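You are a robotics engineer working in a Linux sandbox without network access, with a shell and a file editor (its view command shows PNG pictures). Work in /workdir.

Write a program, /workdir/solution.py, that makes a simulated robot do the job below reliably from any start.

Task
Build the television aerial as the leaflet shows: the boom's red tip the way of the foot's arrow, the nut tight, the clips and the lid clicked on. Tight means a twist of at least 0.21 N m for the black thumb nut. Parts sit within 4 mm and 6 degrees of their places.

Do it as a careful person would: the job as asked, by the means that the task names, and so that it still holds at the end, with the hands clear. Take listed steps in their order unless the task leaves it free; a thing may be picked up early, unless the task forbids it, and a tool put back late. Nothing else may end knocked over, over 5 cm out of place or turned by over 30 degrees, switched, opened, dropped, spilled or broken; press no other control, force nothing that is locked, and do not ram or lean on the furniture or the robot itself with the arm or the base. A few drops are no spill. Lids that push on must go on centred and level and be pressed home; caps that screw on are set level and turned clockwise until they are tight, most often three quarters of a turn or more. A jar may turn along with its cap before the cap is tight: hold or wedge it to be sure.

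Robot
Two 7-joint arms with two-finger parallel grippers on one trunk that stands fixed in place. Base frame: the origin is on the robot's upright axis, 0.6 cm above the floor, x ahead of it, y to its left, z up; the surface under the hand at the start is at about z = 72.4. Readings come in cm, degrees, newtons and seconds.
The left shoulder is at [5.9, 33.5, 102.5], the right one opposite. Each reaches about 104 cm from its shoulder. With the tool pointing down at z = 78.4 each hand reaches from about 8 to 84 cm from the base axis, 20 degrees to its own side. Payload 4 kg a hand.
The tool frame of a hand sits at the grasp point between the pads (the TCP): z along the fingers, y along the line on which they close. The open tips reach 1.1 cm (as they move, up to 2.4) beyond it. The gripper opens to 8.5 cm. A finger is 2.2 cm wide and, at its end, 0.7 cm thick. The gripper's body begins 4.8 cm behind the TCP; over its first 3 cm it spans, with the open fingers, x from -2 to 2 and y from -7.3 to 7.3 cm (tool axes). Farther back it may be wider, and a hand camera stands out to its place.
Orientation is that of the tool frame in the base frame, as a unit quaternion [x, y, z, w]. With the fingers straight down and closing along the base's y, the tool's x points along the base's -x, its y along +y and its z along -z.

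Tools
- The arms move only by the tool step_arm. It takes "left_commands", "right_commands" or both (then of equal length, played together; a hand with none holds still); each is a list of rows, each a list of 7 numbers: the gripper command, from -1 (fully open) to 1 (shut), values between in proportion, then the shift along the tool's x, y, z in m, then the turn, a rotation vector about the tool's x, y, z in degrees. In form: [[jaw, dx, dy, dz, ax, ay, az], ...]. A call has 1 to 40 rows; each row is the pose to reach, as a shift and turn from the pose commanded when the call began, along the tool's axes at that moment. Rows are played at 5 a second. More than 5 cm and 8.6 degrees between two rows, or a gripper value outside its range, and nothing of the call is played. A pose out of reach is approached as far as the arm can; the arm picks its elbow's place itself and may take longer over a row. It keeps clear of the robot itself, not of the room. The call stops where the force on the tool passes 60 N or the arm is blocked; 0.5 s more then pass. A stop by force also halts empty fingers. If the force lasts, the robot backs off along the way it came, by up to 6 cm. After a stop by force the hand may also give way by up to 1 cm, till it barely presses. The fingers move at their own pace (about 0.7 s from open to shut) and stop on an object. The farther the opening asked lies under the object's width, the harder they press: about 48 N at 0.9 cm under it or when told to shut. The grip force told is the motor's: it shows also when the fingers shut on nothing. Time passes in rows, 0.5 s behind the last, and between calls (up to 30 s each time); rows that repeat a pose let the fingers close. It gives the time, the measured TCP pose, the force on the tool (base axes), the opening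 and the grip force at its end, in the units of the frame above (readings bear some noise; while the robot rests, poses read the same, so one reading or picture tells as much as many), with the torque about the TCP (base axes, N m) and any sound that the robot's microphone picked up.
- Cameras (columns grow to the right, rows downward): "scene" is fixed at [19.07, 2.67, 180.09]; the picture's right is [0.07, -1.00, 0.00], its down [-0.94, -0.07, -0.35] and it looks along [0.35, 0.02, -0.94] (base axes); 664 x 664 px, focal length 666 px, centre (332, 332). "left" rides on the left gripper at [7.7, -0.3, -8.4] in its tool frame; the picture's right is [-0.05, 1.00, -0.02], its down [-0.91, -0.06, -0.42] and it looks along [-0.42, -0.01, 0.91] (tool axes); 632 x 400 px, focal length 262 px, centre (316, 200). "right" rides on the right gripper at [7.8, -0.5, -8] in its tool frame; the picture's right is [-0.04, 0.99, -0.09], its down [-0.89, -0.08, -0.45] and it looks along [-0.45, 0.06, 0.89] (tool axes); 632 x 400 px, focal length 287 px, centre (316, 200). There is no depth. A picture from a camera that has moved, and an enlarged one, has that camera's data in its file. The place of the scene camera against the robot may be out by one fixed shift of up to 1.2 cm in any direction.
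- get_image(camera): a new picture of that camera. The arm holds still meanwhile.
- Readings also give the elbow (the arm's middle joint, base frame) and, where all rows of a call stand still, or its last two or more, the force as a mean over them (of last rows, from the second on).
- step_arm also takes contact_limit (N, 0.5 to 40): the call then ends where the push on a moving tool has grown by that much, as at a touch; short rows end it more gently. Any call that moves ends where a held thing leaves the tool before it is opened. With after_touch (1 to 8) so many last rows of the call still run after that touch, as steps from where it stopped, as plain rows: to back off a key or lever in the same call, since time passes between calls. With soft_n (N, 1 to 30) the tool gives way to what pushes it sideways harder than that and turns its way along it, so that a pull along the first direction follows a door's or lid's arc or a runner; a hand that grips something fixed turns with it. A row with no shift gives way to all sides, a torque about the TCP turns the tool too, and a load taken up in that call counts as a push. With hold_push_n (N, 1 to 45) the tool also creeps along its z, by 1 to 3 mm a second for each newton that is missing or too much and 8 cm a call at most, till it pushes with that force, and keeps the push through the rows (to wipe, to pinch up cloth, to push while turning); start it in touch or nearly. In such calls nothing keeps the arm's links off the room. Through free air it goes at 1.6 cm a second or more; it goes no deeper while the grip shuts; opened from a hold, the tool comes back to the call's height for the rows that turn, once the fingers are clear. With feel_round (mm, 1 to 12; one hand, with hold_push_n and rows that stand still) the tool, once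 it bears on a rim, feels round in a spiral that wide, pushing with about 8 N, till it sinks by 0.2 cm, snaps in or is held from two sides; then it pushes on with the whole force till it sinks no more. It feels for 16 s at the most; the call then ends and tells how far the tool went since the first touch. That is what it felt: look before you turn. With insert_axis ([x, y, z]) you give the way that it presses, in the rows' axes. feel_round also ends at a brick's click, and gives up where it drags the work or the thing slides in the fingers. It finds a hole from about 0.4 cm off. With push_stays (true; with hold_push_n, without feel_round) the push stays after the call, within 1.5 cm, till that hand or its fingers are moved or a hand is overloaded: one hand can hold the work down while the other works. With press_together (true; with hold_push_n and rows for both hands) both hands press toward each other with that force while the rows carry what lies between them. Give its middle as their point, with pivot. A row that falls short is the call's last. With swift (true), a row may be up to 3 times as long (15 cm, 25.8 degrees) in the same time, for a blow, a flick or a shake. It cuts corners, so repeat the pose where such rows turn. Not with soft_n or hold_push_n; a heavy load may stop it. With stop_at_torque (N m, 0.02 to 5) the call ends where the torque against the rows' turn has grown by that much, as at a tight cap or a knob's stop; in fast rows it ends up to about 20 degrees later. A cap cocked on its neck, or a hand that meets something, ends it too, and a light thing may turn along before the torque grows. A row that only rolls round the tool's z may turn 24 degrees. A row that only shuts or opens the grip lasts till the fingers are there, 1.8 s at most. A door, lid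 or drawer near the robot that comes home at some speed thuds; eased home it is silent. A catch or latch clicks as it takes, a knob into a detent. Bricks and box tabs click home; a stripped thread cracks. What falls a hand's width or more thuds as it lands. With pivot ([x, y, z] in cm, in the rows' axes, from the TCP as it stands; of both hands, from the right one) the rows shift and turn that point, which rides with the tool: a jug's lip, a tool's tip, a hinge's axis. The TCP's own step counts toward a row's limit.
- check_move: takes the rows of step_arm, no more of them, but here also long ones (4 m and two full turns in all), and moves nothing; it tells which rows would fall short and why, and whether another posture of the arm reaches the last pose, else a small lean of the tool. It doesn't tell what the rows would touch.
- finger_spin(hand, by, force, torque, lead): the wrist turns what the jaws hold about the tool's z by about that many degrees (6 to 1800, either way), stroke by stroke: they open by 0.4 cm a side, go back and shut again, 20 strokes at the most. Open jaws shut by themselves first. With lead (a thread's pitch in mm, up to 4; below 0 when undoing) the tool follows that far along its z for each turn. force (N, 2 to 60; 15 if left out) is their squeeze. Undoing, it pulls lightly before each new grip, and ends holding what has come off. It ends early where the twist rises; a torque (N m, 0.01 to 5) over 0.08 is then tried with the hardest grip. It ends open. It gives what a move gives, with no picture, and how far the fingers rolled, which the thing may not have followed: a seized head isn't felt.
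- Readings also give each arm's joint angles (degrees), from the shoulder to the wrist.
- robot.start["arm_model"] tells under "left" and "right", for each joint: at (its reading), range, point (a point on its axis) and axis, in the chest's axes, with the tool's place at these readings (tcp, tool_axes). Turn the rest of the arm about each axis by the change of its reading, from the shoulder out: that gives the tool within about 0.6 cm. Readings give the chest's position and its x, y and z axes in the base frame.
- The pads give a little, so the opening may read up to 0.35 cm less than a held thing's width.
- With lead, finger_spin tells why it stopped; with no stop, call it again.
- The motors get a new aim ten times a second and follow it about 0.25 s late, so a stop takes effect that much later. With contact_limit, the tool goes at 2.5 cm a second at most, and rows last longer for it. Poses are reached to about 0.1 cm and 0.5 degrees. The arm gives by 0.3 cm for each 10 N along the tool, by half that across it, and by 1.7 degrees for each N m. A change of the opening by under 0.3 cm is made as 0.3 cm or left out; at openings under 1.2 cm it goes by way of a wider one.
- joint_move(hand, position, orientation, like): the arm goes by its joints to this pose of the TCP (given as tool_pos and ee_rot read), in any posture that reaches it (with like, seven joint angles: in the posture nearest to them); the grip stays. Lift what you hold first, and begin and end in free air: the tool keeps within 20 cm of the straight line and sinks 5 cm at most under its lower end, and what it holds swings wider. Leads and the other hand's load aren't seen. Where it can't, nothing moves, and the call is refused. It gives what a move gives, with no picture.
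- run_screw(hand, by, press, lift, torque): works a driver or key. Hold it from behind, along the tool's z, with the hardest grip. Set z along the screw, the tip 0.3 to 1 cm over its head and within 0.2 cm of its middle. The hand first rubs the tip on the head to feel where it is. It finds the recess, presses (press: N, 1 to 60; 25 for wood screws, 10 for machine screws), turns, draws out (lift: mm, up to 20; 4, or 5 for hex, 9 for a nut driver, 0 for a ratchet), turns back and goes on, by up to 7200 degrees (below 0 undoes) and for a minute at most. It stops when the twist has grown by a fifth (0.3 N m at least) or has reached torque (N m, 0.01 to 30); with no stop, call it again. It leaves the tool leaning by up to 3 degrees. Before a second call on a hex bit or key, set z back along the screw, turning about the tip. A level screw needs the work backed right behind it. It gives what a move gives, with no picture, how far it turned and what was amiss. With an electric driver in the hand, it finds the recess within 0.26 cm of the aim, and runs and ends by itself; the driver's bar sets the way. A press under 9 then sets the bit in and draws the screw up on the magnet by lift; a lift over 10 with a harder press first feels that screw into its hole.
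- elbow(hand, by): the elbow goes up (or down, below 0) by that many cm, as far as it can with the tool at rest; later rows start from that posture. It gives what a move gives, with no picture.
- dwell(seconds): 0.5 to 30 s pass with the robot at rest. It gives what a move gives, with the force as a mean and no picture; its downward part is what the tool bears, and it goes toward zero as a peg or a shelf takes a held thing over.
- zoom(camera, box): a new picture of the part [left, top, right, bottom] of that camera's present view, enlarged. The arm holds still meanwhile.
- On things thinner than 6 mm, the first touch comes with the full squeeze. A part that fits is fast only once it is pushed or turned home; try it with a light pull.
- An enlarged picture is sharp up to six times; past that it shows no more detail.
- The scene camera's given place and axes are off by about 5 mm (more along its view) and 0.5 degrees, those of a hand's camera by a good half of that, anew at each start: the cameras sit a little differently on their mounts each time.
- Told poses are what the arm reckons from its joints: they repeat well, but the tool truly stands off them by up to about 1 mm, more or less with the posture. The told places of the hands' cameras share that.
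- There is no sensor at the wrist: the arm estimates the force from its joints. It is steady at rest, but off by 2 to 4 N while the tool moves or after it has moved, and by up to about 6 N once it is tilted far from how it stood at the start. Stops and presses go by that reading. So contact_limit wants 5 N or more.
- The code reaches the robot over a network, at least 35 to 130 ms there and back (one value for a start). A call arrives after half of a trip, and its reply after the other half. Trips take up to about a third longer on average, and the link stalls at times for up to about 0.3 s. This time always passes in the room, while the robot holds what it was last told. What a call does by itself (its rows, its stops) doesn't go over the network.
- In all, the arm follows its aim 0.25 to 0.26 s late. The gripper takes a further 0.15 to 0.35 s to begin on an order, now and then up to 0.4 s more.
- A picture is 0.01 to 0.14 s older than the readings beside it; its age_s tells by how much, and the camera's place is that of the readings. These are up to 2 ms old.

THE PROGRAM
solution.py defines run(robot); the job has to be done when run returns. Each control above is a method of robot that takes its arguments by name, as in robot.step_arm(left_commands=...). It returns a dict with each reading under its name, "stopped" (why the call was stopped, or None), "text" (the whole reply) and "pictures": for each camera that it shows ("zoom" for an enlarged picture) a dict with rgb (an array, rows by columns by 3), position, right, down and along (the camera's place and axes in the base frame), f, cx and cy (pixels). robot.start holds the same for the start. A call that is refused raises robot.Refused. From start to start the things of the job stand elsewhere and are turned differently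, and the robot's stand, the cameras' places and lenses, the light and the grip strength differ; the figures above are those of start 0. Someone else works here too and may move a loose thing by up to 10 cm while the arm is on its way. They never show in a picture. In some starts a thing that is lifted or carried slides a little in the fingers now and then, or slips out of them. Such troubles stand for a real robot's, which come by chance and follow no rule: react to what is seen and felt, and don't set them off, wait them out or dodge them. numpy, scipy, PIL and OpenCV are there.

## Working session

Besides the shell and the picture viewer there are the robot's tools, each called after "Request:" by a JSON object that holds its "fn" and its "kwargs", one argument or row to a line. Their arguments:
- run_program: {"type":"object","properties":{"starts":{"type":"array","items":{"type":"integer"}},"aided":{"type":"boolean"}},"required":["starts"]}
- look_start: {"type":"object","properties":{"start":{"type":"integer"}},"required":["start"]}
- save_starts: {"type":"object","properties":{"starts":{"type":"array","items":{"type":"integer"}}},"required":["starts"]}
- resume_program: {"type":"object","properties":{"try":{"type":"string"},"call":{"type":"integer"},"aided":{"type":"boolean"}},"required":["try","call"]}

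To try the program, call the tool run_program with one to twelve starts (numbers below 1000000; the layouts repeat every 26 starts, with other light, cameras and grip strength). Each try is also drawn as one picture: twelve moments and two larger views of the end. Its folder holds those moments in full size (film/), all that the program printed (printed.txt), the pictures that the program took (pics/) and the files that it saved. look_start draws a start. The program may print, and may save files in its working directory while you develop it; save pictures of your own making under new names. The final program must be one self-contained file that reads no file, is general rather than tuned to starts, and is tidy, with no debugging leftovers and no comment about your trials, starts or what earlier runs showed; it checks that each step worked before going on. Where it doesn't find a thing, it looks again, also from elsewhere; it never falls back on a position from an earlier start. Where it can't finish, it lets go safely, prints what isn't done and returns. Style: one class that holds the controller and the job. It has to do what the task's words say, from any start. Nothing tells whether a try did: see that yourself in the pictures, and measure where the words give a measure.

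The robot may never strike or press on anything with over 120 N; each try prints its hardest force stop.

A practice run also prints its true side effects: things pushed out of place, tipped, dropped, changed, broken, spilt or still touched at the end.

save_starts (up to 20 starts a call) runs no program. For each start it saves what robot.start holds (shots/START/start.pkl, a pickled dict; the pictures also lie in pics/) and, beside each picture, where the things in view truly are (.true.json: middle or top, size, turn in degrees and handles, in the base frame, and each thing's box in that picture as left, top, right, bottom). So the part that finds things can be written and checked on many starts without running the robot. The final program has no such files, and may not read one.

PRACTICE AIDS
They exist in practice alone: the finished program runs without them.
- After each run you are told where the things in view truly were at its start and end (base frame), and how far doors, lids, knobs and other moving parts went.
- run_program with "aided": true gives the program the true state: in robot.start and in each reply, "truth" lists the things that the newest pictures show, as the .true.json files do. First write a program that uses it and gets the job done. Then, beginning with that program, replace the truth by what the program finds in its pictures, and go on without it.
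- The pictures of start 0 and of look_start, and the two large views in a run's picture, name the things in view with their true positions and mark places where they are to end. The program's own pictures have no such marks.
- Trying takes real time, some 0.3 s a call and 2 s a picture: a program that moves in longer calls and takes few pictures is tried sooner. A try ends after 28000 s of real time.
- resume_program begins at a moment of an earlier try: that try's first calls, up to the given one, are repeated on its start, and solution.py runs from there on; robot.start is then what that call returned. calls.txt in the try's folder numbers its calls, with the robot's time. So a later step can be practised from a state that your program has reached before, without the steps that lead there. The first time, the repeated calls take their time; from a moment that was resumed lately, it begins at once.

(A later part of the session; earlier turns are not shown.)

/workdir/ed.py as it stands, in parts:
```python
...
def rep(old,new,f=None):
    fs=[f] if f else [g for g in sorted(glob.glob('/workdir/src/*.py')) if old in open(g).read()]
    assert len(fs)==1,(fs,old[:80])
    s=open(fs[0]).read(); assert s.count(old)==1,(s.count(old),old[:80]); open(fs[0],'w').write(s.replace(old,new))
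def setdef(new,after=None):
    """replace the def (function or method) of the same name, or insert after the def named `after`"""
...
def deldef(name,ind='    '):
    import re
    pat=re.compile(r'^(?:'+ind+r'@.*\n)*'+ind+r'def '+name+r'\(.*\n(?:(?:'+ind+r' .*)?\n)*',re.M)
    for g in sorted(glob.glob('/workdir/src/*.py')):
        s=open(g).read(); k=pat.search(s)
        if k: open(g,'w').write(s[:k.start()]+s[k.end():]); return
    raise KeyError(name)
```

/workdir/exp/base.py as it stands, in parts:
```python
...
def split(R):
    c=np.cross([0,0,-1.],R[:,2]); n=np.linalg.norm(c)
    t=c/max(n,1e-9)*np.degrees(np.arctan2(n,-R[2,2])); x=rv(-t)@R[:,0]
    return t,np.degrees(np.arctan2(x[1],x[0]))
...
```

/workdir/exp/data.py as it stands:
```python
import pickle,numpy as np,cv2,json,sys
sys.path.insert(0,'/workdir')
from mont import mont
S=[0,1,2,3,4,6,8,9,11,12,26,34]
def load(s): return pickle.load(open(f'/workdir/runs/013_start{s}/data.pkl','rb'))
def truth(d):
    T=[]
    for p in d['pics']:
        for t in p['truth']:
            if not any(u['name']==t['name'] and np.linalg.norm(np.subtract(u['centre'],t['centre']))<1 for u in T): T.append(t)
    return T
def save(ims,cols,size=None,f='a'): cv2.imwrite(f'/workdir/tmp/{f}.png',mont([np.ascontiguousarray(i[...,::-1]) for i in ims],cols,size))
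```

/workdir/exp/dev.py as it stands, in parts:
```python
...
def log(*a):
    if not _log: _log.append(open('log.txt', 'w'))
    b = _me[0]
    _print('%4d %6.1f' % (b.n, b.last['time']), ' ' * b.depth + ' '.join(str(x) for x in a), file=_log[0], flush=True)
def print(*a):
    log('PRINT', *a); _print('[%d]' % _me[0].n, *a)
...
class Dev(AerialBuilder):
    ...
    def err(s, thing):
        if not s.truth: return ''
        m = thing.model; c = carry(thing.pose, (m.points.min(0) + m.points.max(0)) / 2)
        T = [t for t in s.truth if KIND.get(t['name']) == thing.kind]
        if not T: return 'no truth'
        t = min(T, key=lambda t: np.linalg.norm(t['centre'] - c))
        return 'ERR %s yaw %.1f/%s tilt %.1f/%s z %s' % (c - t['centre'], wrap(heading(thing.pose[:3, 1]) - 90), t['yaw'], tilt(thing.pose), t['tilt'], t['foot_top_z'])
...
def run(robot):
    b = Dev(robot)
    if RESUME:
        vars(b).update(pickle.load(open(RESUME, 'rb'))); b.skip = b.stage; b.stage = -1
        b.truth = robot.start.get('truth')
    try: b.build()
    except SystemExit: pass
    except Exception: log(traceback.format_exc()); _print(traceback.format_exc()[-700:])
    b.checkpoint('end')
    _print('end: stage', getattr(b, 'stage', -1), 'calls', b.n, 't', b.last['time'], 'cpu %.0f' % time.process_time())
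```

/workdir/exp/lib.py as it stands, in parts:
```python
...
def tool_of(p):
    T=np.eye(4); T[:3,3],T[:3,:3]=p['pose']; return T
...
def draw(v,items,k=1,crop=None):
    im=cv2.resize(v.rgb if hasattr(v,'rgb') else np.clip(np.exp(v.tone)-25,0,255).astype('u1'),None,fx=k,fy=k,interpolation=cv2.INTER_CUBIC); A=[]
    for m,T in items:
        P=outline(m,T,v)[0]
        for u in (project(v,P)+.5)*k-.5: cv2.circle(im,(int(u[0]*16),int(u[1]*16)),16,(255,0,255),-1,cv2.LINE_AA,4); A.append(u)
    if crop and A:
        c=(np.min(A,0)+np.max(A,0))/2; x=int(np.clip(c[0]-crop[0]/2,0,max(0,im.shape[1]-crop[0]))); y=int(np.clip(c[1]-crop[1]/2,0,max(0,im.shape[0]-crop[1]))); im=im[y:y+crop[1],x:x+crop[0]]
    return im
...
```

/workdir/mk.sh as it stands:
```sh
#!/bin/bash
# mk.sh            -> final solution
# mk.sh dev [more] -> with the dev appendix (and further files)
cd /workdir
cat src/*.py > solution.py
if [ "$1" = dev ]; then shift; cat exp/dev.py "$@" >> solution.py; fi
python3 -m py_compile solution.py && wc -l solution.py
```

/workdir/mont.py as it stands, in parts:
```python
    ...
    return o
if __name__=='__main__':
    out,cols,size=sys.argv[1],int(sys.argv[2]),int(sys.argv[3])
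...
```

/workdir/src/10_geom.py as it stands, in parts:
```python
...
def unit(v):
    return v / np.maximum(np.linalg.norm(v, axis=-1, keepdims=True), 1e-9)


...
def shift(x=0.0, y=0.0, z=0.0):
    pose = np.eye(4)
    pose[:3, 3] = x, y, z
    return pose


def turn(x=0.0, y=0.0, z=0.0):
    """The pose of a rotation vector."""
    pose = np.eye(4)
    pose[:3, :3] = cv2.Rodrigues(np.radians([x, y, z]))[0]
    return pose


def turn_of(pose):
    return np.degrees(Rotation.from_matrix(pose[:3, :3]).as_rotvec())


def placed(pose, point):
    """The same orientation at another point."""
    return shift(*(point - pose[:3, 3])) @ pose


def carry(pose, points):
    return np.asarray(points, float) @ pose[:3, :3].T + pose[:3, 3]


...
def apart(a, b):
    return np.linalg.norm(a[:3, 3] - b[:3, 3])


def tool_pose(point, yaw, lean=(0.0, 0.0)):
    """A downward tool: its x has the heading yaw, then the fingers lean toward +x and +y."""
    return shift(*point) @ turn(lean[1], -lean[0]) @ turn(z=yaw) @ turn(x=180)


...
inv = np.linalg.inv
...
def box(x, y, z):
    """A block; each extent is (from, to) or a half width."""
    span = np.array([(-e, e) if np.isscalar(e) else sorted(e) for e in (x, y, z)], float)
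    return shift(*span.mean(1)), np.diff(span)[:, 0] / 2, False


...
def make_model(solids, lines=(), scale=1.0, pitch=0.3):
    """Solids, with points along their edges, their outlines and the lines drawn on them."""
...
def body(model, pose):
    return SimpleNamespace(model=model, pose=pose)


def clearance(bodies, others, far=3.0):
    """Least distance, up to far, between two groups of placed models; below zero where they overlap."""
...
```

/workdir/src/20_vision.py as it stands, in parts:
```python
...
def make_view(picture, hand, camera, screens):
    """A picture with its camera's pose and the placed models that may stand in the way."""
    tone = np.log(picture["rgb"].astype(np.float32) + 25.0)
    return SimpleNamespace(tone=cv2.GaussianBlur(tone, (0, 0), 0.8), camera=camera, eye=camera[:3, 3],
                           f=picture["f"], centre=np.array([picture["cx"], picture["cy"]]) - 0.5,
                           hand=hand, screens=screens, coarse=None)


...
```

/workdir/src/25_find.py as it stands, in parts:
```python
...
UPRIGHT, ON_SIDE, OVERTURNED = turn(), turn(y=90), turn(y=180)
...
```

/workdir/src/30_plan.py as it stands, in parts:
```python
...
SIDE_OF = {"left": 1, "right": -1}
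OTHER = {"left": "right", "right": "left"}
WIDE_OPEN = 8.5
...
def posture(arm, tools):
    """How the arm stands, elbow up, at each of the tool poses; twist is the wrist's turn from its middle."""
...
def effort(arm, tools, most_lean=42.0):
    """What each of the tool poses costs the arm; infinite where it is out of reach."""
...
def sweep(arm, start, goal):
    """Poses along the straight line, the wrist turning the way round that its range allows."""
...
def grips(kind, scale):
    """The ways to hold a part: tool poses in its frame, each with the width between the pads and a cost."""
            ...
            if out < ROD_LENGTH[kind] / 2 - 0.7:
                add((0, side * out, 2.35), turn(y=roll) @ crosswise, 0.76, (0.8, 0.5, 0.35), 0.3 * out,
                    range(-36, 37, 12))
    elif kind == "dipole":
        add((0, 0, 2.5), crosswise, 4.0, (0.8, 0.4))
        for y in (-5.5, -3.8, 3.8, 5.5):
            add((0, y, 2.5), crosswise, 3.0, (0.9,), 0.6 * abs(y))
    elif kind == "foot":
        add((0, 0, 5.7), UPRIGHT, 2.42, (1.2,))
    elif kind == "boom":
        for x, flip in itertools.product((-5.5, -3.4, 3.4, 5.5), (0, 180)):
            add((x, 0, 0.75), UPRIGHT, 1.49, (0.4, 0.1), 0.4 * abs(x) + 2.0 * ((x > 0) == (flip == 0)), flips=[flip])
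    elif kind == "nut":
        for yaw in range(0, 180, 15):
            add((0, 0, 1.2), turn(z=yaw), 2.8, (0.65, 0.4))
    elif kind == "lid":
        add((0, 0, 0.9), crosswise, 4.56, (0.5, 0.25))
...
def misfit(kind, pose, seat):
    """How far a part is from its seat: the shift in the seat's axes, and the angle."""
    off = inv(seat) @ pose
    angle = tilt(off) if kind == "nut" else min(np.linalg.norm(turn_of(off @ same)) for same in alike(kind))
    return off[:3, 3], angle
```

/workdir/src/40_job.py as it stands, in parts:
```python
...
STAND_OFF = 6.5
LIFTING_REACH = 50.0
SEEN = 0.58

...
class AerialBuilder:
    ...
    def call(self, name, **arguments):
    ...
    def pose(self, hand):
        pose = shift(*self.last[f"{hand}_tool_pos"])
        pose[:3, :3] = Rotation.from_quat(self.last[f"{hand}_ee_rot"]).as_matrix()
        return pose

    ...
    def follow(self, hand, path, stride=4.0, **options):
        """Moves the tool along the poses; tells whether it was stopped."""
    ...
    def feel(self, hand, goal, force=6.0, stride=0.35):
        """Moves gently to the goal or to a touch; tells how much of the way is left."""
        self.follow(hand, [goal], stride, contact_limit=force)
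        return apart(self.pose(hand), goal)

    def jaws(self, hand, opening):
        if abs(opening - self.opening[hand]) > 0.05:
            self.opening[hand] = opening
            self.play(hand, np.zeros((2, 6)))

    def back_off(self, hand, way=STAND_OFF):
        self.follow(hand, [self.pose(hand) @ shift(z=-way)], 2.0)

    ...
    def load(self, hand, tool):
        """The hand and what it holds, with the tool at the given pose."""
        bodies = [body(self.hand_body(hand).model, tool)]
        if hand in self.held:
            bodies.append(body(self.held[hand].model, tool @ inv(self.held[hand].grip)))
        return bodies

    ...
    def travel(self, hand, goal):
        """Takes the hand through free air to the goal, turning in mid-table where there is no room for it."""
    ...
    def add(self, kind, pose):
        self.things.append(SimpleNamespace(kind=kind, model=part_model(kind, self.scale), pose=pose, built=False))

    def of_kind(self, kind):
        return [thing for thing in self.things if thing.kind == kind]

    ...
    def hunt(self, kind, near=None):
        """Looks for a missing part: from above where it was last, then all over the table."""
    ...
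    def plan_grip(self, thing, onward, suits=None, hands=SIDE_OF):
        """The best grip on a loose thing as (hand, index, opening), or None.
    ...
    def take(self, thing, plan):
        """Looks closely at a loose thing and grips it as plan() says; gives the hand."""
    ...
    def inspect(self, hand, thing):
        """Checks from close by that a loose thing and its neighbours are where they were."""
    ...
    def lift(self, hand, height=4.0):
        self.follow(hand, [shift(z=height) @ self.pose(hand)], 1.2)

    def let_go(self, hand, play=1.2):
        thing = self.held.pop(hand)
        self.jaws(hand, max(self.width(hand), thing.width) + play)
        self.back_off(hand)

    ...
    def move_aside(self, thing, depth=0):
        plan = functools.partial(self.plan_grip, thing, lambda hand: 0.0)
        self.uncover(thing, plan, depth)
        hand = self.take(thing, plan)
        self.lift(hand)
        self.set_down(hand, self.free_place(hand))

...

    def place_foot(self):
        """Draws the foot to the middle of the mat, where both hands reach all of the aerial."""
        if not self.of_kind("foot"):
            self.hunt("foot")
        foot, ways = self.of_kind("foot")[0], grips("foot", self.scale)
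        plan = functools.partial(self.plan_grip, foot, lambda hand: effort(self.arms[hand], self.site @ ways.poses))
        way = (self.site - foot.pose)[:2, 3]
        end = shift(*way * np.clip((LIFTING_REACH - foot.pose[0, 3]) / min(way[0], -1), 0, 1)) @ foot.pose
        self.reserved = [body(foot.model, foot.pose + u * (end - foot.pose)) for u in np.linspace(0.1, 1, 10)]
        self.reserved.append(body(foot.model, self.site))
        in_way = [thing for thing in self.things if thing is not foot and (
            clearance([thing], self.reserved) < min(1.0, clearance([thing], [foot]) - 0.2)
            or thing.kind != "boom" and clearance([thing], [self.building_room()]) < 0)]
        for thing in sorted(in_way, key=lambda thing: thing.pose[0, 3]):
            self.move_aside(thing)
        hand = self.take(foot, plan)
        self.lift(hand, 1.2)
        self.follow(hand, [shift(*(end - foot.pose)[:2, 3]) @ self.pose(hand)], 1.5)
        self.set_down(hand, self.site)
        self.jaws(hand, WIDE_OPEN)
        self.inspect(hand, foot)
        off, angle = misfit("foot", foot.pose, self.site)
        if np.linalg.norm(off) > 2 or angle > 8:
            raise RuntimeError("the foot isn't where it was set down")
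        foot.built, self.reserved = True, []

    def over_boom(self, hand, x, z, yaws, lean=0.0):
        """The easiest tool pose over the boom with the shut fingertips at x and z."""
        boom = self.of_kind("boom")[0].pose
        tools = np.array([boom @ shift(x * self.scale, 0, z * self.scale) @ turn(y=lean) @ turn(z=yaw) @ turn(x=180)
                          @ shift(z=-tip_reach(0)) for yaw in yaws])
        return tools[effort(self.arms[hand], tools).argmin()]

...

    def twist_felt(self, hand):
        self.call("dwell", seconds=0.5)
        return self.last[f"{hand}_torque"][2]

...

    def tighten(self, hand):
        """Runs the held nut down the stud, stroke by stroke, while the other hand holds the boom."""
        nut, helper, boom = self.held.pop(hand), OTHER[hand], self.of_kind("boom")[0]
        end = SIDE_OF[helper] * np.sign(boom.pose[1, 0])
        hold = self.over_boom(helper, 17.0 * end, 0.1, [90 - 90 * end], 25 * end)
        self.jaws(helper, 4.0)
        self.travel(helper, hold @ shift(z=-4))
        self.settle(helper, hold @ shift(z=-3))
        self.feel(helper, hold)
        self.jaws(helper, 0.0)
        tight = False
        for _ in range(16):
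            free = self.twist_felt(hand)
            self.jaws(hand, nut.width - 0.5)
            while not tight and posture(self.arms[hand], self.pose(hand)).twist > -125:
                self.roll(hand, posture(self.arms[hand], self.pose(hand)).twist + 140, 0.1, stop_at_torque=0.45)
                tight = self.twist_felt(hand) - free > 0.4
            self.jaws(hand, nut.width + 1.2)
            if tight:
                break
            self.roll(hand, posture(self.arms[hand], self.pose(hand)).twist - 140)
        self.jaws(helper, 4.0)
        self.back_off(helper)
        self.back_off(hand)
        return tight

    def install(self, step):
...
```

```bash
cd /workdir && python3 - <<'EOF'
from ed import *
deldef('settle')
s=open('src/40_job.py').read()
import re
s=re.sub(r'self\.settle\((\w+), (.*)\)\n',r'self.follow(\1, [\2], 1.5)\n',s)
s=s.replace("LIFTING_REACH = 50.0\n","")
open('src/40_job.py','w').write(s)
rep("add((0, 0, 5.7), UPRIGHT, 2.42, (1.2,))","add((0, 0, 5.3), UPRIGHT, 2.42, (2.6, 1.8, 1.0))")
setdef('''
    def place_foot(self):
        """Draws the heavy foot to the middle of the mat, where both hands reach all of the aerial."""
        if not self.of_kind("foot"):
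            self.hunt("foot")
        foot, ways = self.of_kind("foot")[0], grips("foot", self.scale)
        along, across, height = carry(inv(self.site), foot.pose[:3, 3])
        share = min(1.0, 9.0 / max(abs(across), 1.0))
        turned = self.site @ shift(along * share, across * share, height)
        drawn = placed(foot.pose, turned[:3, 3])
        self.reserved = [body(foot.model, pose) for u in np.linspace(0.1, 1, 10) for pose in (
            foot.pose + u * (drawn - foot.pose), turned @ turn(z=180 * u), turned + u * (self.site - turned))]
        in_way = [thing for thing in self.things if thing is not foot and (
            clearance([thing], self.reserved) < min(0.8, clearance([thing], [foot]) - 0.2)
            or thing.kind != "boom" and clearance([thing], [self.building_room(8)]) < 0)]
        for thing in sorted(in_way, key=lambda thing: thing.pose[0, 3]):
            self.move_aside(thing)
        hand = self.take(foot, lambda: self.plan_grip(foot, lambda hand: effort(self.arms[hand], self.site @ ways.poses)))
        self.lift(hand, 1.0)
        stops = [self.pose(hand), drawn @ foot.grip, turned @ foot.grip, shift(z=height) @ self.site @ foot.grip]
        self.follow(hand, [pose for a, b in zip(stops, stops[1:]) for pose in sweep(self.arms[hand], a, b)], 1.2)
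        self.feel(hand, shift(z=-1.0) @ self.site @ foot.grip, 8.0, 0.25)
        self.let_go(hand)
        foot.pose = self.site
        self.jaws(hand, WIDE_OPEN)
        self.inspect(hand, foot)
        off, angle = misfit("foot", foot.pose, self.site)
        if np.linalg.norm(off) > 2 or angle > 8:
            raise RuntimeError("the foot isn't where it was set down")
        foot.built, self.reserved = True, []
''')
setdef('''
    def building_room(self, half_width=11):
        return body(make_model([box(23, half_width, (0, 12))], scale=self.scale, pitch=1.0), self.site)
''')
deldef('twist_felt'); deldef('roll')
setdef('''
    def tighten(self, hand):
        """Runs the held nut down the stud while the other hand holds the boom."""
        nut, helper, boom = self.held.pop(hand), OTHER[hand], self.of_kind("boom")[0]
        end = SIDE_OF[helper] * np.sign(boom.pose[1, 0])
        hold = self.over_boom(helper, 17.0 * end, 0.1, [90 - 90 * end], 25 * end)
        self.jaws(helper, 4.0)
        self.travel(helper, hold @ shift(z=-4))
        self.feel(helper, hold)
        self.jaws(helper, 0.0)
        for _ in range(8):
            tight = self.call("finger_spin", hand=hand, by=1800, lead=1.0, torque=0.45)["stopped"]
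            self.call("get_image", camera=hand)
            log(self.err(nut))
            if tight:
                break
        for _ in range(2):
            self.call("finger_spin", hand=hand, by=90, lead=1.0, torque=0.45)
            self.call("get_image", camera=hand)
            log(self.err(nut))
        self.jaws(hand, nut.width + 1.6)
        self.jaws(helper, 4.0)
        self.back_off(helper)
        self.back_off(hand)
        return tight
''')
EOF
sed -i 's/_print(traceback.format_exc()\[-700:\])/_print(traceback.format_exc()[-250:])/' exp/dev.py; ./mk.sh dev
```

```text
1580 solution.py
```

Request:
{"fn": "run_program", "kwargs": {
  "starts": [0,1,4],
  "aided": true
}}

```text
start 0: the program ran to its end; ended at 1015 s after 531 calls; force stops 0; side effects: none; picture: runs/016_start0/film.png
truly, at the start (base frame, cm): aerial foot middle [69.3, 11.4, 77.3], turned 166.0 degrees; aerial boom middle [50.9, 8.5, 74.2], turned 90.0 degrees; green balun board middle [56.1, 34.4, 74.0], turned -158.0 degrees; black thumb nut middle [59.9, -6.9, 74.1], turned 111.0 degrees; long reflector rod middle [64.1, 48.0, 74.0], turned -89.0 degrees; folded dipole loop middle [55.8, -18.6, 74.9], turned -104.0 degrees; grey dipole lid middle [56.5, 20.9, 73.9], turned -98.0 degrees; blue director rod middle [61.7, 37.9, 74.7], turned -87.0 degrees; blue director rod middle [70.5, -33.5, 73.4], turned -100.0 degrees; yellow director rod middle [71.5, -14.3, 74.0], turned -11.0 degrees; yellow director rod middle [52.0, -27.3, 74.7], turned -80.0 degrees; orange director rod middle [34.8, -10.3, 73.2], turned 138.0 degrees; orange director rod middle [59.0, -33.9, 73.2], turned -82.0 degrees; green work board middle [61.7, 8.7, 72.8], turned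 -90.0 degrees
truly, at the end (base frame, cm): aerial foot middle [35.1, 3.3, 76.5], turned 90.0 degrees; aerial boom middle [35.1, 3.6, 79.0], turned 90.0 degrees; black thumb nut middle [35.1, 3.3, 80.4], turned -52.0 degrees; long reflector rod middle [35.2, -15.5, 80.0], turned 90.0 degrees; folded dipole loop middle [35.2, -9.7, 80.2], turned -89.0 degrees; grey dipole lid middle [35.2, -9.7, 82.1], turned -89.0 degrees; blue director rod middle [35.1, -0.2, 80.0], turned -89.0 degrees; blue director rod middle [35.2, -4.4, 80.0], turned -90.0 degrees; yellow director rod middle [35.1, 12.2, 80.0], turned -89.0 degrees; yellow director rod middle [35.1, 7.8, 80.0], turned -90.0 degrees; orange director rod middle [35.0, 16.7, 80.0], turned -90.0 degrees; orange director rod middle [35.0, 21.2, 80.0], turned -89.0 degrees; red valve middle [58.8, 56.9, 76.4], turned -110.0 degrees; tall glass valve middle [64.8, 56.9, 78.1], turned -120.0 degrees; black metal valve middle [58.9, 62.7, 76.2], turned -50.0 degrees
[288] the aerial has been moved; trying again
[480] the right hand was held up on its way; trying again
end: stage 14 calls 531 t 1014.5 cpu 81

start 1: the program ran to its end; ended at 412 s after 234 calls; force stops 0; side effects: none; picture: runs/016_start1/film.png
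truly, at the start (base frame, cm): aerial foot middle [62.2, -13.0, 78.2], turned -89.0 degrees; aerial boom middle [50.3, -5.4, 75.3], turned 88.0 degrees; green balun board middle [56.5, 11.7, 75.1], turned -159.0 degrees; black thumb nut middle [75.2, -39.7, 75.2], turned -68.0 degrees; long reflector rod middle [61.1, 30.6, 75.8], turned 79.0 degrees; folded dipole loop middle [61.0, 24.0, 75.9], turned 77.0 degrees; grey dipole lid middle [60.6, 18.1, 75.0], turned 158.0 degrees; blue director rod middle [52.3, -39.8, 75.1], turned -176.0 degrees; blue director rod middle [47.1, -44.6, 75.1], turned -19.0 degrees; yellow director rod middle [71.3, -48.4, 74.5], turned -100.0 degrees; yellow director rod middle [60.5, -44.4, 75.1], turned -63.0 degrees; orange director rod middle [52.9, -29.4, 75.8], turned 84.0 degrees; orange director rod middle [70.8, -28.9, 75.1], turned 87.0 degrees; green work board middle [61.8, -5.5, 74.0], turned -92.0 degrees; aerial leaflet middle [88.3, -7.0, 86.3], turned -92.0 degrees; red valve middle [60.4, 42.6, 77.7], turned -112.0 degrees
truly, at the end (base frame, cm): aerial foot middle [34.4, 3.3, 77.4], turned 88.0 degrees; aerial boom middle [34.4, 3.6, 79.7], turned 88.0 degrees; green balun board middle [56.5, 11.7, 75.1], turned -159.0 degrees; black thumb nut middle [34.4, 3.3, 81.2], turned -32.0 degrees; long reflector rod middle [61.1, 30.6, 75.8], turned 79.0 degrees; folded dipole loop middle [61.0, 24.0, 75.9], turned 77.0 degrees; grey dipole lid middle [60.6, 18.1, 75.0], turned 158.0 degrees; blue director rod middle [52.3, -39.8, 75.1], turned -177.0 degrees; blue director rod middle [47.1, -44.6, 75.1], turned -19.0 degrees; yellow director rod middle [71.3, -48.4, 74.5], turned -100.0 degrees; yellow director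 rod middle [60.5, -44.4, 75.1], turned -63.0 degrees; orange director rod middle [52.9, -29.4, 75.8], turned 84.0 degrees; orange director rod middle [70.8, -28.9, 75.1], turned 88.0 degrees; green work board middle [61.8, -5.5, 74.0], turned -92.0 degrees; red valve middle [60.4, 42.6, 77.7], turned -112.0 degrees; black metal valve middle [60.6, 48.6, 77.5], turned -52.0 degrees
[162] the nut slipped out of the fingers; trying again
[179] the nut had been moved; trying again
[216] the right hand was held up on its way; trying again
[221] the right hand was held up on its way; trying again
[226] the right hand was held up on its way; trying again
[231] the right hand was held up on its way; trying again
[234] the right hand was held up on its way; trying again
rsist
    s.checkpoint(s.stage); return super().persist(action, *a)
                                  ~~~~~~~~~~~~~~~^^^^^^^^^^^^
  File "solution.py", line 1442, in persist
    raise RuntimeError("too many setbacks")
RuntimeError: too many setbacks

end: stage 5 calls 234 t 411.9 cpu 50

start 4: the program ran to its end; ended at 751 s after 322 calls; force stops 0; side effects: none; picture: runs/016_start4/film.png
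truly, at the start (base frame, cm): aerial foot middle [69.2, 17.0, 79.0], turned -11.0 degrees; aerial boom middle [56.9, 13.1, 75.8], turned 96.0 degrees; green balun board middle [61.8, 34.7, 75.6], turned 151.0 degrees; black thumb nut middle [68.3, -26.5, 74.9], turned 9.0 degrees; long reflector rod middle [60.1, 55.9, 75.6], turned -92.0 degrees; folded dipole loop middle [65.1, 45.3, 76.5], turned 93.0 degrees; grey dipole lid middle [68.8, 39.7, 75.5], turned -130.0 degrees; blue director rod middle [62.9, -12.3, 76.3], turned 99.0 degrees; blue director rod middle [80.8, -27.8, 74.8], turned 123.0 degrees; yellow director rod middle [66.2, -4.6, 75.6], turned 40.0 degrees; yellow director rod middle [62.0, -21.5, 76.3], turned 109.0 degrees; orange director rod middle [53.6, -7.5, 74.8], turned -175.0 degrees; orange director rod middle [79.9, -8.0, 75.6], turned -124.0 degrees; green work board middle [67.5, 14.5, 74.4], turned -84.0 degrees
truly, at the end (base frame, cm): aerial foot middle [42.0, 2.8, 78.2], turned 96.0 degrees; aerial boom middle [42.0, 3.0, 80.7], turned 95.0 degrees; green balun board middle [61.8, 34.7, 75.6], turned 151.0 degrees; black thumb nut middle [42.0, 2.8, 82.2], turned 166.0 degrees; long reflector rod middle [60.1, 55.9, 75.6], turned -92.0 degrees; folded dipole loop middle [43.2, -10.6, 82.0], turned 95.0 degrees; grey dipole lid middle [68.7, 39.7, 75.5], turned -130.0 degrees; blue director rod middle [62.9, -12.3, 76.3], turned 99.0 degrees; blue director rod middle [80.8, -27.8, 74.8], turned 123.0 degrees; yellow director rod middle [66.2, -4.7, 75.6], turned 41.0 degrees; yellow director rod middle [62.0, -21.5, 76.3], turned 109.0 degrees; orange director rod middle [77.6, -19.1, 75.6], turned 109.0 degrees; orange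 director rod middle [79.9, -8.0, 75.6], turned -124.0 degrees; red valve middle [59.3, 61.8, 78.2], turned -104.0 degrees; tall glass valve middle [70.5, 61.9, 79.4], turned -148.0 degrees; black metal valve middle [58.7, 67.9, 78.0], turned -44.0 degrees
[262] the reflector had been moved; trying again
[277] the reflector had been moved; trying again
[292] the reflector had been moved; trying again
[307] the reflector had been moved; trying again
[322] the reflector had been moved; trying again
rsist
    s.checkpoint(s.stage); return super().persist(action, *a)
                                  ~~~~~~~~~~~~~~~^^^^^^^^^^^^
  File "solution.py", line 1442, in persist
    raise RuntimeError("too many setbacks")
RuntimeError: too many setbacks

end: stage 6 calls 322 t 750.3 cpu 201
```

View /workdir/runs/016_start0/film.png

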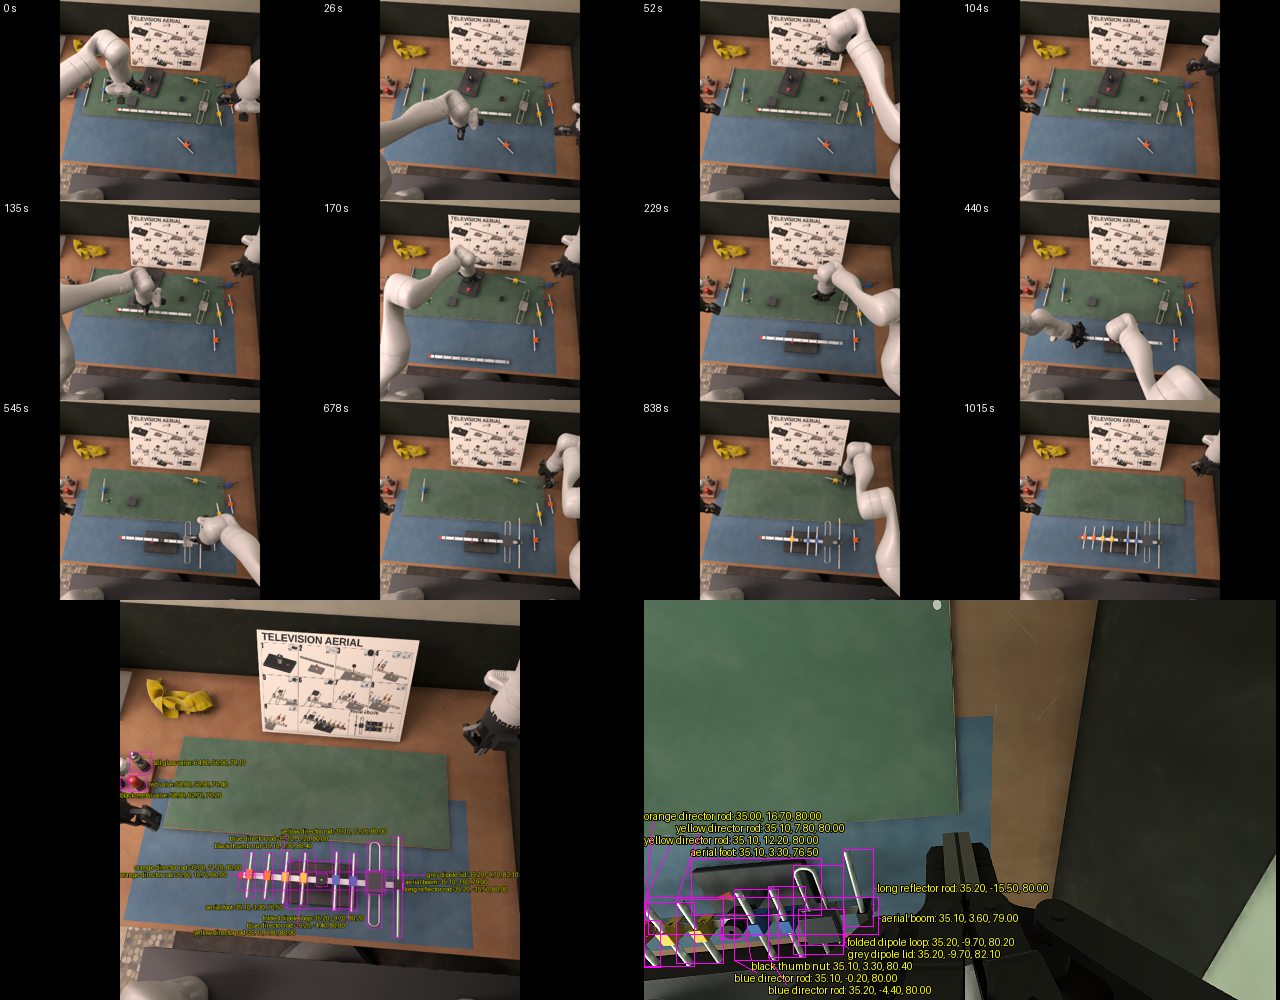

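```bash
cd /workdir && for s in 0 1 4; do grep -h -A1 " finge " runs/016_start$s/log.txt | sed -E 's/ +/ /g; s/\{[^}]*\}//; s/tw-?[0-9]+ E \[[^]]*\]//' | cut -c1-360; echo; done
```

```text
 184 312.1 . finge r 0  T(34.86 3.13 82.87 y-156 l0,0) F [0.7, -0.6, -0.1] Tz 0.0 w 4.21 g 0.2 J [80, 42, 45, 102, -37, 52, -174]  ['fingers rolled: 920.0', 'strokes: 6']
 185 312.1 ERR [ 0.2 -0.12 0.2 ] yaw 30.2/-59.0 tilt 0.5/0 z [79.9, 81.7]
 186 372.9 . finge r 0  T(34.95 3.11 82.74 y-156 l-0,0) F [0.3, -0.7, -0.9] Tz 0.03 w 4.21 g 0.0 J [79, 42, 45, 102, -37, 52, -174]  ['fingers rolled: 720.0', 'strokes: 5']
 187 372.9 ERR [ 0.2 -0.12 0.4 ] yaw 30.2/-59.0 tilt 0.5/0 z [79.7, 81.5]
 188 440.2 . finge r 0  T(34.83 3.13 82.72 y-79 l1,0) F [-0.2, -1.1, 0.0] Tz -0.02 w 4.21 g 0.0 J [68, 37, 25, 102, -20, 44, -113]  STOP the twist at the wrist rose to the torque asked for ['fingers rolled: 681.0', 'strokes: 6']
 189 440.2 ERR [ 0.1 -0.12 0.6 ] yaw 30.2/-42.0 tilt 0.5/0 z [79.5, 81.4]
 190 452.6 . finge r 0  T(34.83 3.17 82.77 y-87 l1,0) F [0.8, -1.4, -0.4] Tz 0.09 w 4.21 g 0.1 J [70, 37, 27, 102, -22, 45, -119]  STOP the twist at the wrist rose to the torque asked for ['fingers rolled: 1.0', 'strokes: 2']
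 191 452.6 ERR [ 0.1 -0.12 0.6 ] yaw 30.2/-51.0 tilt 0.5/0 z [79.5, 81.4]
 192 464.8 . finge r 0  T(34.77 3.24 82.81 y-90 l1,-0) F [0.6, -1.7, 0.2] Tz 0.07 w 4.21 g 0.1 J [70, 38, 28, 102, -22, 46, -122]  STOP the twist at the wrist rose to the torque asked for ['fingers rolled: 1.0', 'strokes: 2']
 193 464.8 ERR [ 0.1 -0.12 0.6 ] yaw 30.2/-53.0 tilt 0.5/0 z [79.5, 81.4]

 200 315.1 . finge r 0  T(34.31 3.26 83.73 y-163 l-0,-0) F [0.0, 0.5, 0.8] Tz 0.06 w 3.84 g 0.0 J [87, 45, 57, 102, -44, 58, -176]  ['fingers rolled: 940.0', 'strokes: 6']
 201 315.1 ERR [ 0. -0.12 -0.09] yaw 57.6/149.0 tilt 0.2/180 z [80.5, 82.2]
 202 361.1 . finge r 0  T(34.47 3.30 84.00 y17 l0,0) F [0.4, 2.7, 2.0] Tz 0.03 w 1.47 g 42.0 J [56, 34, 6, 101, -4, 45, -31]  STOP the grip shut on nothing ['fingers rolled: 360.0', 'strokes: 3']
 203 361.1 ERR [-0.1 -0.12 0.01] yaw 57.6/148.0 tilt 0.2/180 z [80.4, 82.1]
 204 368.5 . finge r 0  T(34.39 3.16 84.00 y-73 l0,-0) F [1.1, 0.5, 0.6] Tz 0.19 w 2.27 g 0.0 J [70, 36, 27, 101, -21, 48, -106]  ['fingers rolled: 90.0', 'strokes: 2']
 205 368.5 ERR [-0.1 -0.12 0.01] yaw 57.6/58.0 tilt 0.2/180 z [80.4, 82.1]
 206 377.3 . finge r 0  T(34.25 3.25 83.95 y-163 l0,-0) F [1.0, -0.4, 0.1] Tz 0.15 w 2.27 g 0.1 J [87, 45, 57, 102, -44, 58, -176]  ['fingers rolled: 90.0', 'strokes: 2']
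 207 377.3 ERR [-0.1 -0.12 0.11] yaw 57.6/-32.0 tilt 0.2/180 z [80.4, 82.1]

 185 330.0 . finge r 0  T(42.02 2.78 84.83 y-155 l-0,0) F [-2.4, 0.1, -0.4] Tz 0.0 w 4.25 g 0.0 J [68, 43, 39, 92, -31, 57, -173]  ['fingers rolled: 910.0', 'strokes: 6']
 186 330.0 ERR [ 0.01 -0.07 0.21] yaw 95.9/-84.0 tilt 0.2/0 z [81.7, 83.6]
 187 390.7 . finge r 0  T(41.95 2.75 84.72 y-155 l0,0) F [-1.7, -1.6, 0.9] Tz -0.01 w 4.25 g 0.1 J [70, 44, 43, 92, -34, 58, -172]  ['fingers rolled: 720.0', 'strokes: 5']
 188 390.7 ERR [ 0.01 -0.07 0.41] yaw 95.9/-83.0 tilt 0.2/0 z [81.5, 83.4]
 189 451.5 . finge r 0  T(41.97 2.75 84.61 y-156 l0,0) F [1.0, 1.9, 0.2] Tz 0.01 w 4.25 g 0.0 J [70, 44, 43, 92, -34, 58, -172]  ['fingers rolled: 720.0', 'strokes: 5']
 190 451.5 ERR [0.01 0.03 0.61] yaw 95.9/-83.0 tilt 0.2/0 z [81.3, 83.2]
 191 477.1 . finge r 0  T(41.95 2.76 84.62 y-15 l1,-0) F [0.3, -0.2, -1.0] Tz -0.06 w 4.25 g 0.1 J [49, 38, 6, 91, -4, 51, -56]  STOP the twist at the wrist rose to the torque asked for ['fingers rolled: 94.0', 'strokes: 3']
 192 477.1 ERR [ 0.01 -0.07 0.71] yaw 95.9/177.0 tilt 0.2/0 z [81.3, 83.2]
 193 489.4 . finge r 0  T(41.97 2.76 84.65 y-18 l0,-0) F [-0.8, 0.5, -1.0] Tz -0.03 w 4.25 g 0.0 J [50, 38, 7, 91, -5, 51, -59]  STOP the twist at the wrist rose to the torque asked for ['fingers rolled: 1.0', 'strokes: 2']
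 194 489.4 ERR [-0.09 -0.07 0.71] yaw 95.9/173.0 tilt 0.2/0 z [81.3, 83.2]
 195 501.8 . finge r 0  T(41.97 2.77 84.66 y-25 l0,-0) F [-0.6, -0.7, 0.9] Tz -0.04 w 4.25 g 0.2 J [51, 38, 9, 91, -7, 51, -65]  STOP the twist at the wrist rose to the torque asked for ['fingers rolled: 1.0', 'strokes: 2']
 196 501.8 ERR [-0.09 -0.07 0.71] yaw 95.9/165.0 tilt 0.2/0 z [81.3, 83.2]
```

```bash
cd /workdir && ./lg.sh 016_start0 479 480 520 | grep " \. "; ./lg.sh 016_start1 157 163 260| grep " \. "; ./lg.sh 016_start1 164 199 | grep "refit\|add"; ./lg.sh 016_start1 215 216 520| grep " \. ";  ./lg.sh 016_start4 244 262 | grep "refit\|add\|inspect"; ./lg.sh 016_start0 285 296 | grep "refit\|add\|RAI\|> "
```

```text
 479 927.0 . l 9 T(40.06 42.02 102.99 y-0 l-0,-0) F [0.5,-1.5,0.9] Tz 0.05 w 8.51 g 0.1 J [-67,52,-109,100,-132,-98,137] tw-14 E [18,64,129] 
 480 930.6 . r 8 T(55.21 -35.64 82.43 y9 l-2,7) F [0.4,0.6,-0.5] Tz 0.15 w 2.65 g 0.0 J [-17,42,-15,92,4,50,12] tw22 E [33,-42,134] STOP stopped in row 8 (right hand): the arm was blocked (upper arm on something outside); the commanded pose is now the measured one [the right upper arm leant on something,up to 61 N,hardest press of base,trunk or arm so far: 61 N]
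 157 198.4 . r 2 T(75.28 -39.56 83.56 y-15 l-1,-0) F [0.0,-0.8,0.8] Tz 0.17 w 4.08 g 0.0 J [-6,67,-2,30,2,83,-10] tw-10 E [45,-38,119] 
 158 200.0 . r 5 T(75.13 -39.71 80.11 y-15 l-0,0) F [-0.1,-0.7,2.0] Tz 0.37 w 4.08 g 0.1 J [-6,68,-2,35,2,77,-10] tw-10 E [45,-38,118] 
 159 202.4 . r 9 {contact_limit: 6.0} T(75.16 -39.78 77.34 y-15 l-0,0) F [0.7,-0.1,1.9] Tz 0.29 w 4.08 g 0.1 J [-6,70,-2,37,2,73,-10] tw-10 E [45,-38,117] 
 160 203.9 . r 2 T(75.16 -39.78 77.34 y-15 l0,0) F [0.4,-0.4,2.1] Tz 0.25 w 2.59 g 41.3 J [-6,69,-2,37,2,73,-10] tw-10 E [45,-38,117] 
 161 205.7 . r 6 T(75.16 -39.77 81.33 y-15 l0,0) F [0.4,0.9,-1.0] Tz -0.09 w 2.59 g 41.8 J [-6,67,-2,35,1,78,-10] tw-10 E [44,-38,119] 
 162 209.1 . r 13 T(57.57 -21.20 86.05 y10 l0,0) F [0.9,-1.3,0.0] Tz 0.2 w 0.0 g 24.9 J [7,40,-9,85,7,56,-9] tw-4 E [33,-30,135] STOP stopped in row 13 (right hand): the held thing left the tool; the commanded pose is now the measured one 
 163 210.7 . r 5 T(57.56 -21.22 91.04 y10 l0,0) F [0.3,-1.1,-0.2] Tz -0.04 w 0.0 g 25.6 J [7,37,-10,81,6,63,-8] tw-4 E [31,-31,136] 
 167 214.4 refit nutP(57.55 -21.20 83.10 y24.8 t0.3) False sc 0.22 n144 mv [-0.23 0.06 0.1 ] 0.4 ERR [-7.25 -0.4 8.74] yaw 24.8/-51.0 tilt 0.3/180 z [74.4,76.1]
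 179 218.9 add nutP(64.71 -20.78 74.06 y-0.0 t1.1) ERR [-0.08 0.01 -0.29] yaw -0.0/-51.0 tilt 1.1/180 z [74.4,76.1]
 182 222.4 refit nutP(64.77 -20.80 73.82 y-0.0 t0.5) True sc 0.79 n136 mv [ 0.06 -0.02 -0.24] 0.6 ERR [-0.03 0. -0.53] yaw -0.0/-51.0 tilt 0.5/180 z [74.4,76.1]
 185 223.6 refit nutP(64.75 -20.77 73.79 y-0.0 t0.5) True sc 0.79 n136 mv [-0.01 0.03 -0.03] 0.0 ERR [-0.04 0.03 -0.56] yaw -0.0/-51.0 tilt 0.5/180 z [74.4,76.1]
 193 236.8 refit_held nutP(34.32 3.26 82.87 y57.6 t0.7) sc 0.78 n120 mv [-0.06 -0.09 -0.04] 0.4 sc 0.78 n120 mv [-0.08 -0.12 -0.08] 0.9 ERR [-0.08 -0.13 -0.68] yaw 57.6/7.0 tilt 0.7/179 z [83.5,85.2]
 193 236.8 refit_aerial sc 0.84 n431 mv [ 0.02 0.01 -0.01] 0.0 [ERR [-0.03 -0.04 -0.03] yaw 87.6/88.0 tilt 0.1/0 z [78.7,80.6]]
 193 236.8 refit footP(34.33 3.22 73.64 y87.7 t0.0) True sc 0.80 n302 mv [0. 0.01 0.01] 0.0 ERR [ 0.03 -0.08 0.05] yaw 87.7/88.0 tilt 0.0/0 z [73.6,81.2]
 215 388.7 . r 14 T(39.10 -2.52 92.81 y163 l0,0) F [-0.4,1.1,-0.1] Tz 0.15 w 8.48 g 0.1 J [83,80,120,98,-74,118,-175] tw119 E [13,8,110] 
 216 389.5 . r 24 T(39.24 -2.82 92.82 y162 l0,0) F [-0.1,0.6,1.0] Tz 0.15 w 8.48 g 0.1 J [82,79,120,98,-74,117,-175] tw119 E [13,8,110] 
 245 582.6 refit_aerial sc 0.82 n592 mv [-0.01 -0.02 -0.02] 0.1 [ERR [-0.04 -0.11 0.08] yaw 95.9/166.0 tilt 0.1/0 z [81.3,83.2]]
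 245 582.6 refit boomP(41.99 2.65 79.81 y95.3 t0.2) True sc 0.89 n216 mv [-0. -0. 0.] 0.1 ERR [-0.03 -0.04 0.09] yaw 95.3/95.0 tilt 0.2/0 z [79.7,81.7]
 245 582.6 refit dipoleP(43.26 -10.69 80.39 y94.9 t1.2) True sc 0.80 n497 mv [ 0.03 -0.07 0.14] 1.4 ERR [ 0.06 -0.05 0.11] yaw 94.9/95.0 tilt 1.2/0 z [80.3,83.7]
 248 614.4 > inspect left reflectorP(60.26 55.90 73.93 y88.2 t0.1)
 250 614.4 refit reflectorP(60.26 55.90 73.93 y88.2 t0.1) False sc 0.53 n84 mv [-0.11 0.11 0.09] 1.9 ERR [ 0.16 -0. -0.12] yaw 88.2/-92.0 tilt 0.1/0 z [74.0,77.1]
 262 619.7 add reflectorP(60.25 55.79 74.07 y88.0 t1.2) ERR [ 0.15 -0.08 0.02] yaw 88.0/-92.0 tilt 1.2/0 z [74.0,77.1]
 285 612.7 > check_seated left lidP(35.21 -10.03 81.70 y90.1 t0.9) [lid dipole [0 0 2.80] 0.60]
 286 614.2 > look_at_seat left [lid dipole [0 0 2.80] 0.60]
 288 614.2 refit_aerial sc 0.56 n1521 mv [ 0.01 0.02 -0.02] 0.0 [ERR [-0.02 -0.09 0.19] yaw 89.9/-90.0 tilt 0.4/0 z [80.6,82.2]]
 288 614.2 RAISE the aerial has been moved
 288 614.2 > free_hands
 289 616.4 > install [lid dipole [0 0 2.80] 0.60]
 289 616.4 > fetch lid P(35.16 -10.01 81.51 y90.3 t1.0)
 289 616.4 > take lidP(35.21 -10.03 81.70 y90.1 t0.9) f
 291 623.0 > inspect right lidP(35.21 -10.03 81.70 y90.1 t0.9)
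 293 623.0 refit lidP(35.25 -9.96 81.68 y90.7 t1.1) True sc 0.90 n144 mv [ 0.04 0.07 -0.02] 0.8 ERR [ 0.14 -0.05 0.16] yaw 90.7/-90.0 tilt 1.1/0 z [81.6,82.9]
 293 623.0 > close_on right lidP(35.25 -9.96 81.68 y90.7 t1.1) 18 6.13
```

```bash
cd /workdir && python3 - <<'EOF'
from ed import *
setdef('''
def arm_of(start, hand):
    """An arm's joint axes as they stand at the start, its shoulder and the lengths of its links."""
    told, chest = start["arm_model"][hand], shift(*start["chest position"])
    chest[:3, :3] = np.transpose(start["chest axes"])
    tool = shift(*told["tcp"])
    tool[:3, :3] = Rotation.from_matrix(np.transpose(told["tool_axes"])).as_matrix()
    points, tool = carry(chest, told["point"]), chest @ tool
    upper, fore, wrist = np.linalg.norm(np.diff([*points[1::2], tool[:3, 3]], axis=0), axis=1)
    return SimpleNamespace(points=points, axes=unit(told["axis"] @ chest[:3, :3].T), angles=np.array(told["at"]),
                           tool=tool, shoulder=points[1], upper=upper, fore=fore, wrist=wrist, side=SIDE_OF[hand])


def stance(arm, angles):
    """Where the arm's joints and its tool are at these joint angles."""
    moved, points, axes = np.eye(4), [], []
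    for point, axis, angle in zip(arm.points, arm.axes, angles - arm.angles):
        moved = moved @ shift(*point) @ turn(*axis * angle) @ shift(*-point)
        points.append(carry(moved, point))
        axes.append(moved[:3, :3] @ axis)
    return SimpleNamespace(points=np.array(points), axes=np.array(axes), tool=moved @ arm.tool)


def joint_angles(arm, tool, like):
    """The joint angles near the given ones that put the tool at the pose; the upper arm's roll is kept."""
    angles, free = np.array(like, float), [0, 1, 3, 4, 5, 6]
    for _ in range(40):
        now = stance(arm, angles)
        miss = np.r_[(tool - now.tool)[:3, 3], 0.5 * turn_of(tool @ inv(now.tool))]
        if np.linalg.norm(miss) < 0.01:
            break
        effects = np.c_[np.radians(np.cross(now.axes, now.tool[:3, 3] - now.points)), 0.5 * now.axes][free]
        step = np.linalg.solve(effects @ effects.T + 1e-4 * np.eye(6), effects @ miss)
        angles[free] += step / max(1.0, np.abs(step).max() / 15)
    return angles


def elbow_up(arm, tool, roll=0.0):
    """The joint angles for a tool pose with the elbow up, or rolled inward."""
    stand = posture(arm, tool)
    return joint_angles(arm, tool, [stand.inboard, 35, roll, 90, 0, 55, -arm.side * stand.twist])
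''')
EOF
cd exp && cat > t14.py <<'EOF'
from lib import *
d=load(4); print(d['start']['arm_model']['left'])
for p in d['pics'][::3]:
    h=p['hand']; a=arm_of(d['start'],h); q=np.array(p['state'][h+'_joint angles']); s=stance(a,q); T=tool_of(p)
    print(h,(s.tool-T)[:3,3],turn_of(inv(T)@s.tool),s.points[3]-p['state'][h+'_elbow'],q,elbow_up(a,T,q[2]).round())
rng=np.random.default_rng(0); bad=n=0; t=time.time()
for h in SIDE_OF:
  a=arm_of(d['start'],h)
  for k in range(1500):
    T=tool_pose(rng.uniform([22,-50,75],[88,55,105]),rng.uniform(-180,180),rng.uniform(-50,50,2)*rng.uniform()); 
    if effort(a,T,90)<np.inf:
        n+=1; q=elbow_up(a,T,0); e=apart(stance(a,q).tool,T)
        if e>.05 or abs(q[6])>174 or q[5]<5 or q[5]>116 or q[3]>144 or q[3]<3: bad+=1; st=posture(a,T); bad<10 and print(h,e,q.round(),'%.0f %.0f'%(st.twist,st.bend))
print(n,bad,time.time()-t)
EOF
OMP_NUM_THREADS=1 python3 t14.py
```

```text
{'at': [-11.25, 27.2, -41.21, 83.73, 18.09, 75.82, 148.72], 'range': [[-175.0, 175.0], [-126.0, 126.0], [-175.0, 175.0], [2.0, 145.0], [-175.0, 175.0], [-117.0, 117.0], [-175.0, 175.0]], 'point': [[6.0, 33.0, -12.84], [5.9, 33.53, 0.0], [15.2, 36.03, 18.71], [24.36, 37.36, 37.62], [41.37, 26.34, 32.71], [50.14, 21.0, 30.11], [50.13, 20.98, 13.37]], 'axis': [[0.0, 0.0, -1.0], [-0.1951, 0.9808, 0.0], [0.4483, 0.0892, 0.8894], [0.4279, 0.8522, -0.3011], [0.8291, -0.5028, -0.2447], [0.5185, 0.8551, -0.0001], [0.0001, -0.0002, -1.0]], 'slides': [False, False, False, False, False, False, False], 'tcp': [50.14, 20.98, -0.84], 'tool_axes': [[-1.0, -0.0009, -0.0001], [-0.0009, 1.0, -0.0002], [0.0001, -0.0002, -1.0]]}
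right [-0.   -0.01 -0.06] [ 0.01 -0.08  0.  ] [ 0.01 -0.04 -0.06] [ 22.   -0.2 -15.4 109.7   9.   60.4 -41.3] [ 22.  -0. -15. 110.   9.  60. -41.]
right [0.02 0.08 0.  ] [-0.02  0.04  0.08] [-0.02  0.02 -0.01] [ 15.1  30.4 -26.8 108.3  18.9  45.7  37.8] [ 15.  30. -27. 108.  19.  46.  38.]
left [-0.01  0.04 -0.03] [ 0.04 -0.02 -0.18] [-0.01 -0.   -0.02] [ -3.2  -4.6 -29.  113.1   3.8  59.1 -27.5] [ -3.  -5. -29. 113.   4.  59. -27.]
left [-0.05 -0.01 -0.07] [ 0.03 -0.01  0.06] [ 0.    0.02 -0.03] [-21.7  43.2 -17.1  82.5  13.6  46.3   1.3] [-22.  43. -17.  82.  14.  46.   1.]
left [-0.04  0.04 -0.07] [ 0.   -0.03 -0.04] [-0.02  0.03 -0.07] [-10.4  43.8 -31.   91.8  49.5  53.2  65.7] [-10.  44. -31.  92.  49.  53.  66.]
left [-0.04  0.02  0.02] [ 0.08 -0.03  0.  ] [-0.03  0.05  0.04] [  6.3  34.1 -40.  108.   28.6  48.4  29. ] [  6.  34. -40. 108.  29.  48.  29.]
1348 0 2.2395238876342773
```

```bash
cd /workdir && cat > exp/rl.py <<'EOF'
"""helpers to look at what a dev run kept"""
from lib import *
import os
def lv(run,i):
    d=pickle.load(open(f'/workdir/runs/{run}/v/{i}.pkl','rb')); rgb=cv2.imdecode(d.pop('png'),1)
    v=make_view(dict(rgb=rgb,f=d['f'],cx=d['centre'][0]+.5,cy=d['centre'][1]+.5),d['hand'],d['camera'],d['screens'])
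    for k in ('id','tool','truth','width'): setattr(v,k,d[k])
    v.rgb=rgb; return v
def lf(run,name):
    out=[]
    for p,pose,a,kw,r in pickle.load(open(f'/workdir/runs/{run}/f/{name}.pkl','rb')):
        pairs=[]
        for m,i,sc in p: v=lv(run,i); v.screens=sc; pairs.append((m,v))
        out.append(SimpleNamespace(pairs=pairs,pose=pose,a=a,kw=kw,r=r))
    return out
def lc(run,n): return SimpleNamespace(**pickle.load(open(f'/workdir/runs/{run}/c/{n}.pkl','rb')))
def vids(run): return sorted(int(f[:-4]) for f in os.listdir(f'/workdir/runs/{run}/v'))
if __name__=='__main__':
    ims=[]
    for arg in sys.argv[1:]:
        run,name=arg.split(':'); run=run.replace('_','_start')
        if name.isdigit(): ims.append(cv2.resize(lv(run,name).rgb,(632,400),interpolation=cv2.INTER_AREA)); continue
        f=lf(run,name)[-1]
        for m,v in f.pairs: ims.append(cv2.resize(draw(v,[(m,f.r.pose)]),(632,400),interpolation=cv2.INTER_AREA))
    save(ims,2)
EOF
cd exp && python3 rl.py 016_4:250_reflector 016_0:288_aerial 016_1:182_nut
```

```text
(no output)
```

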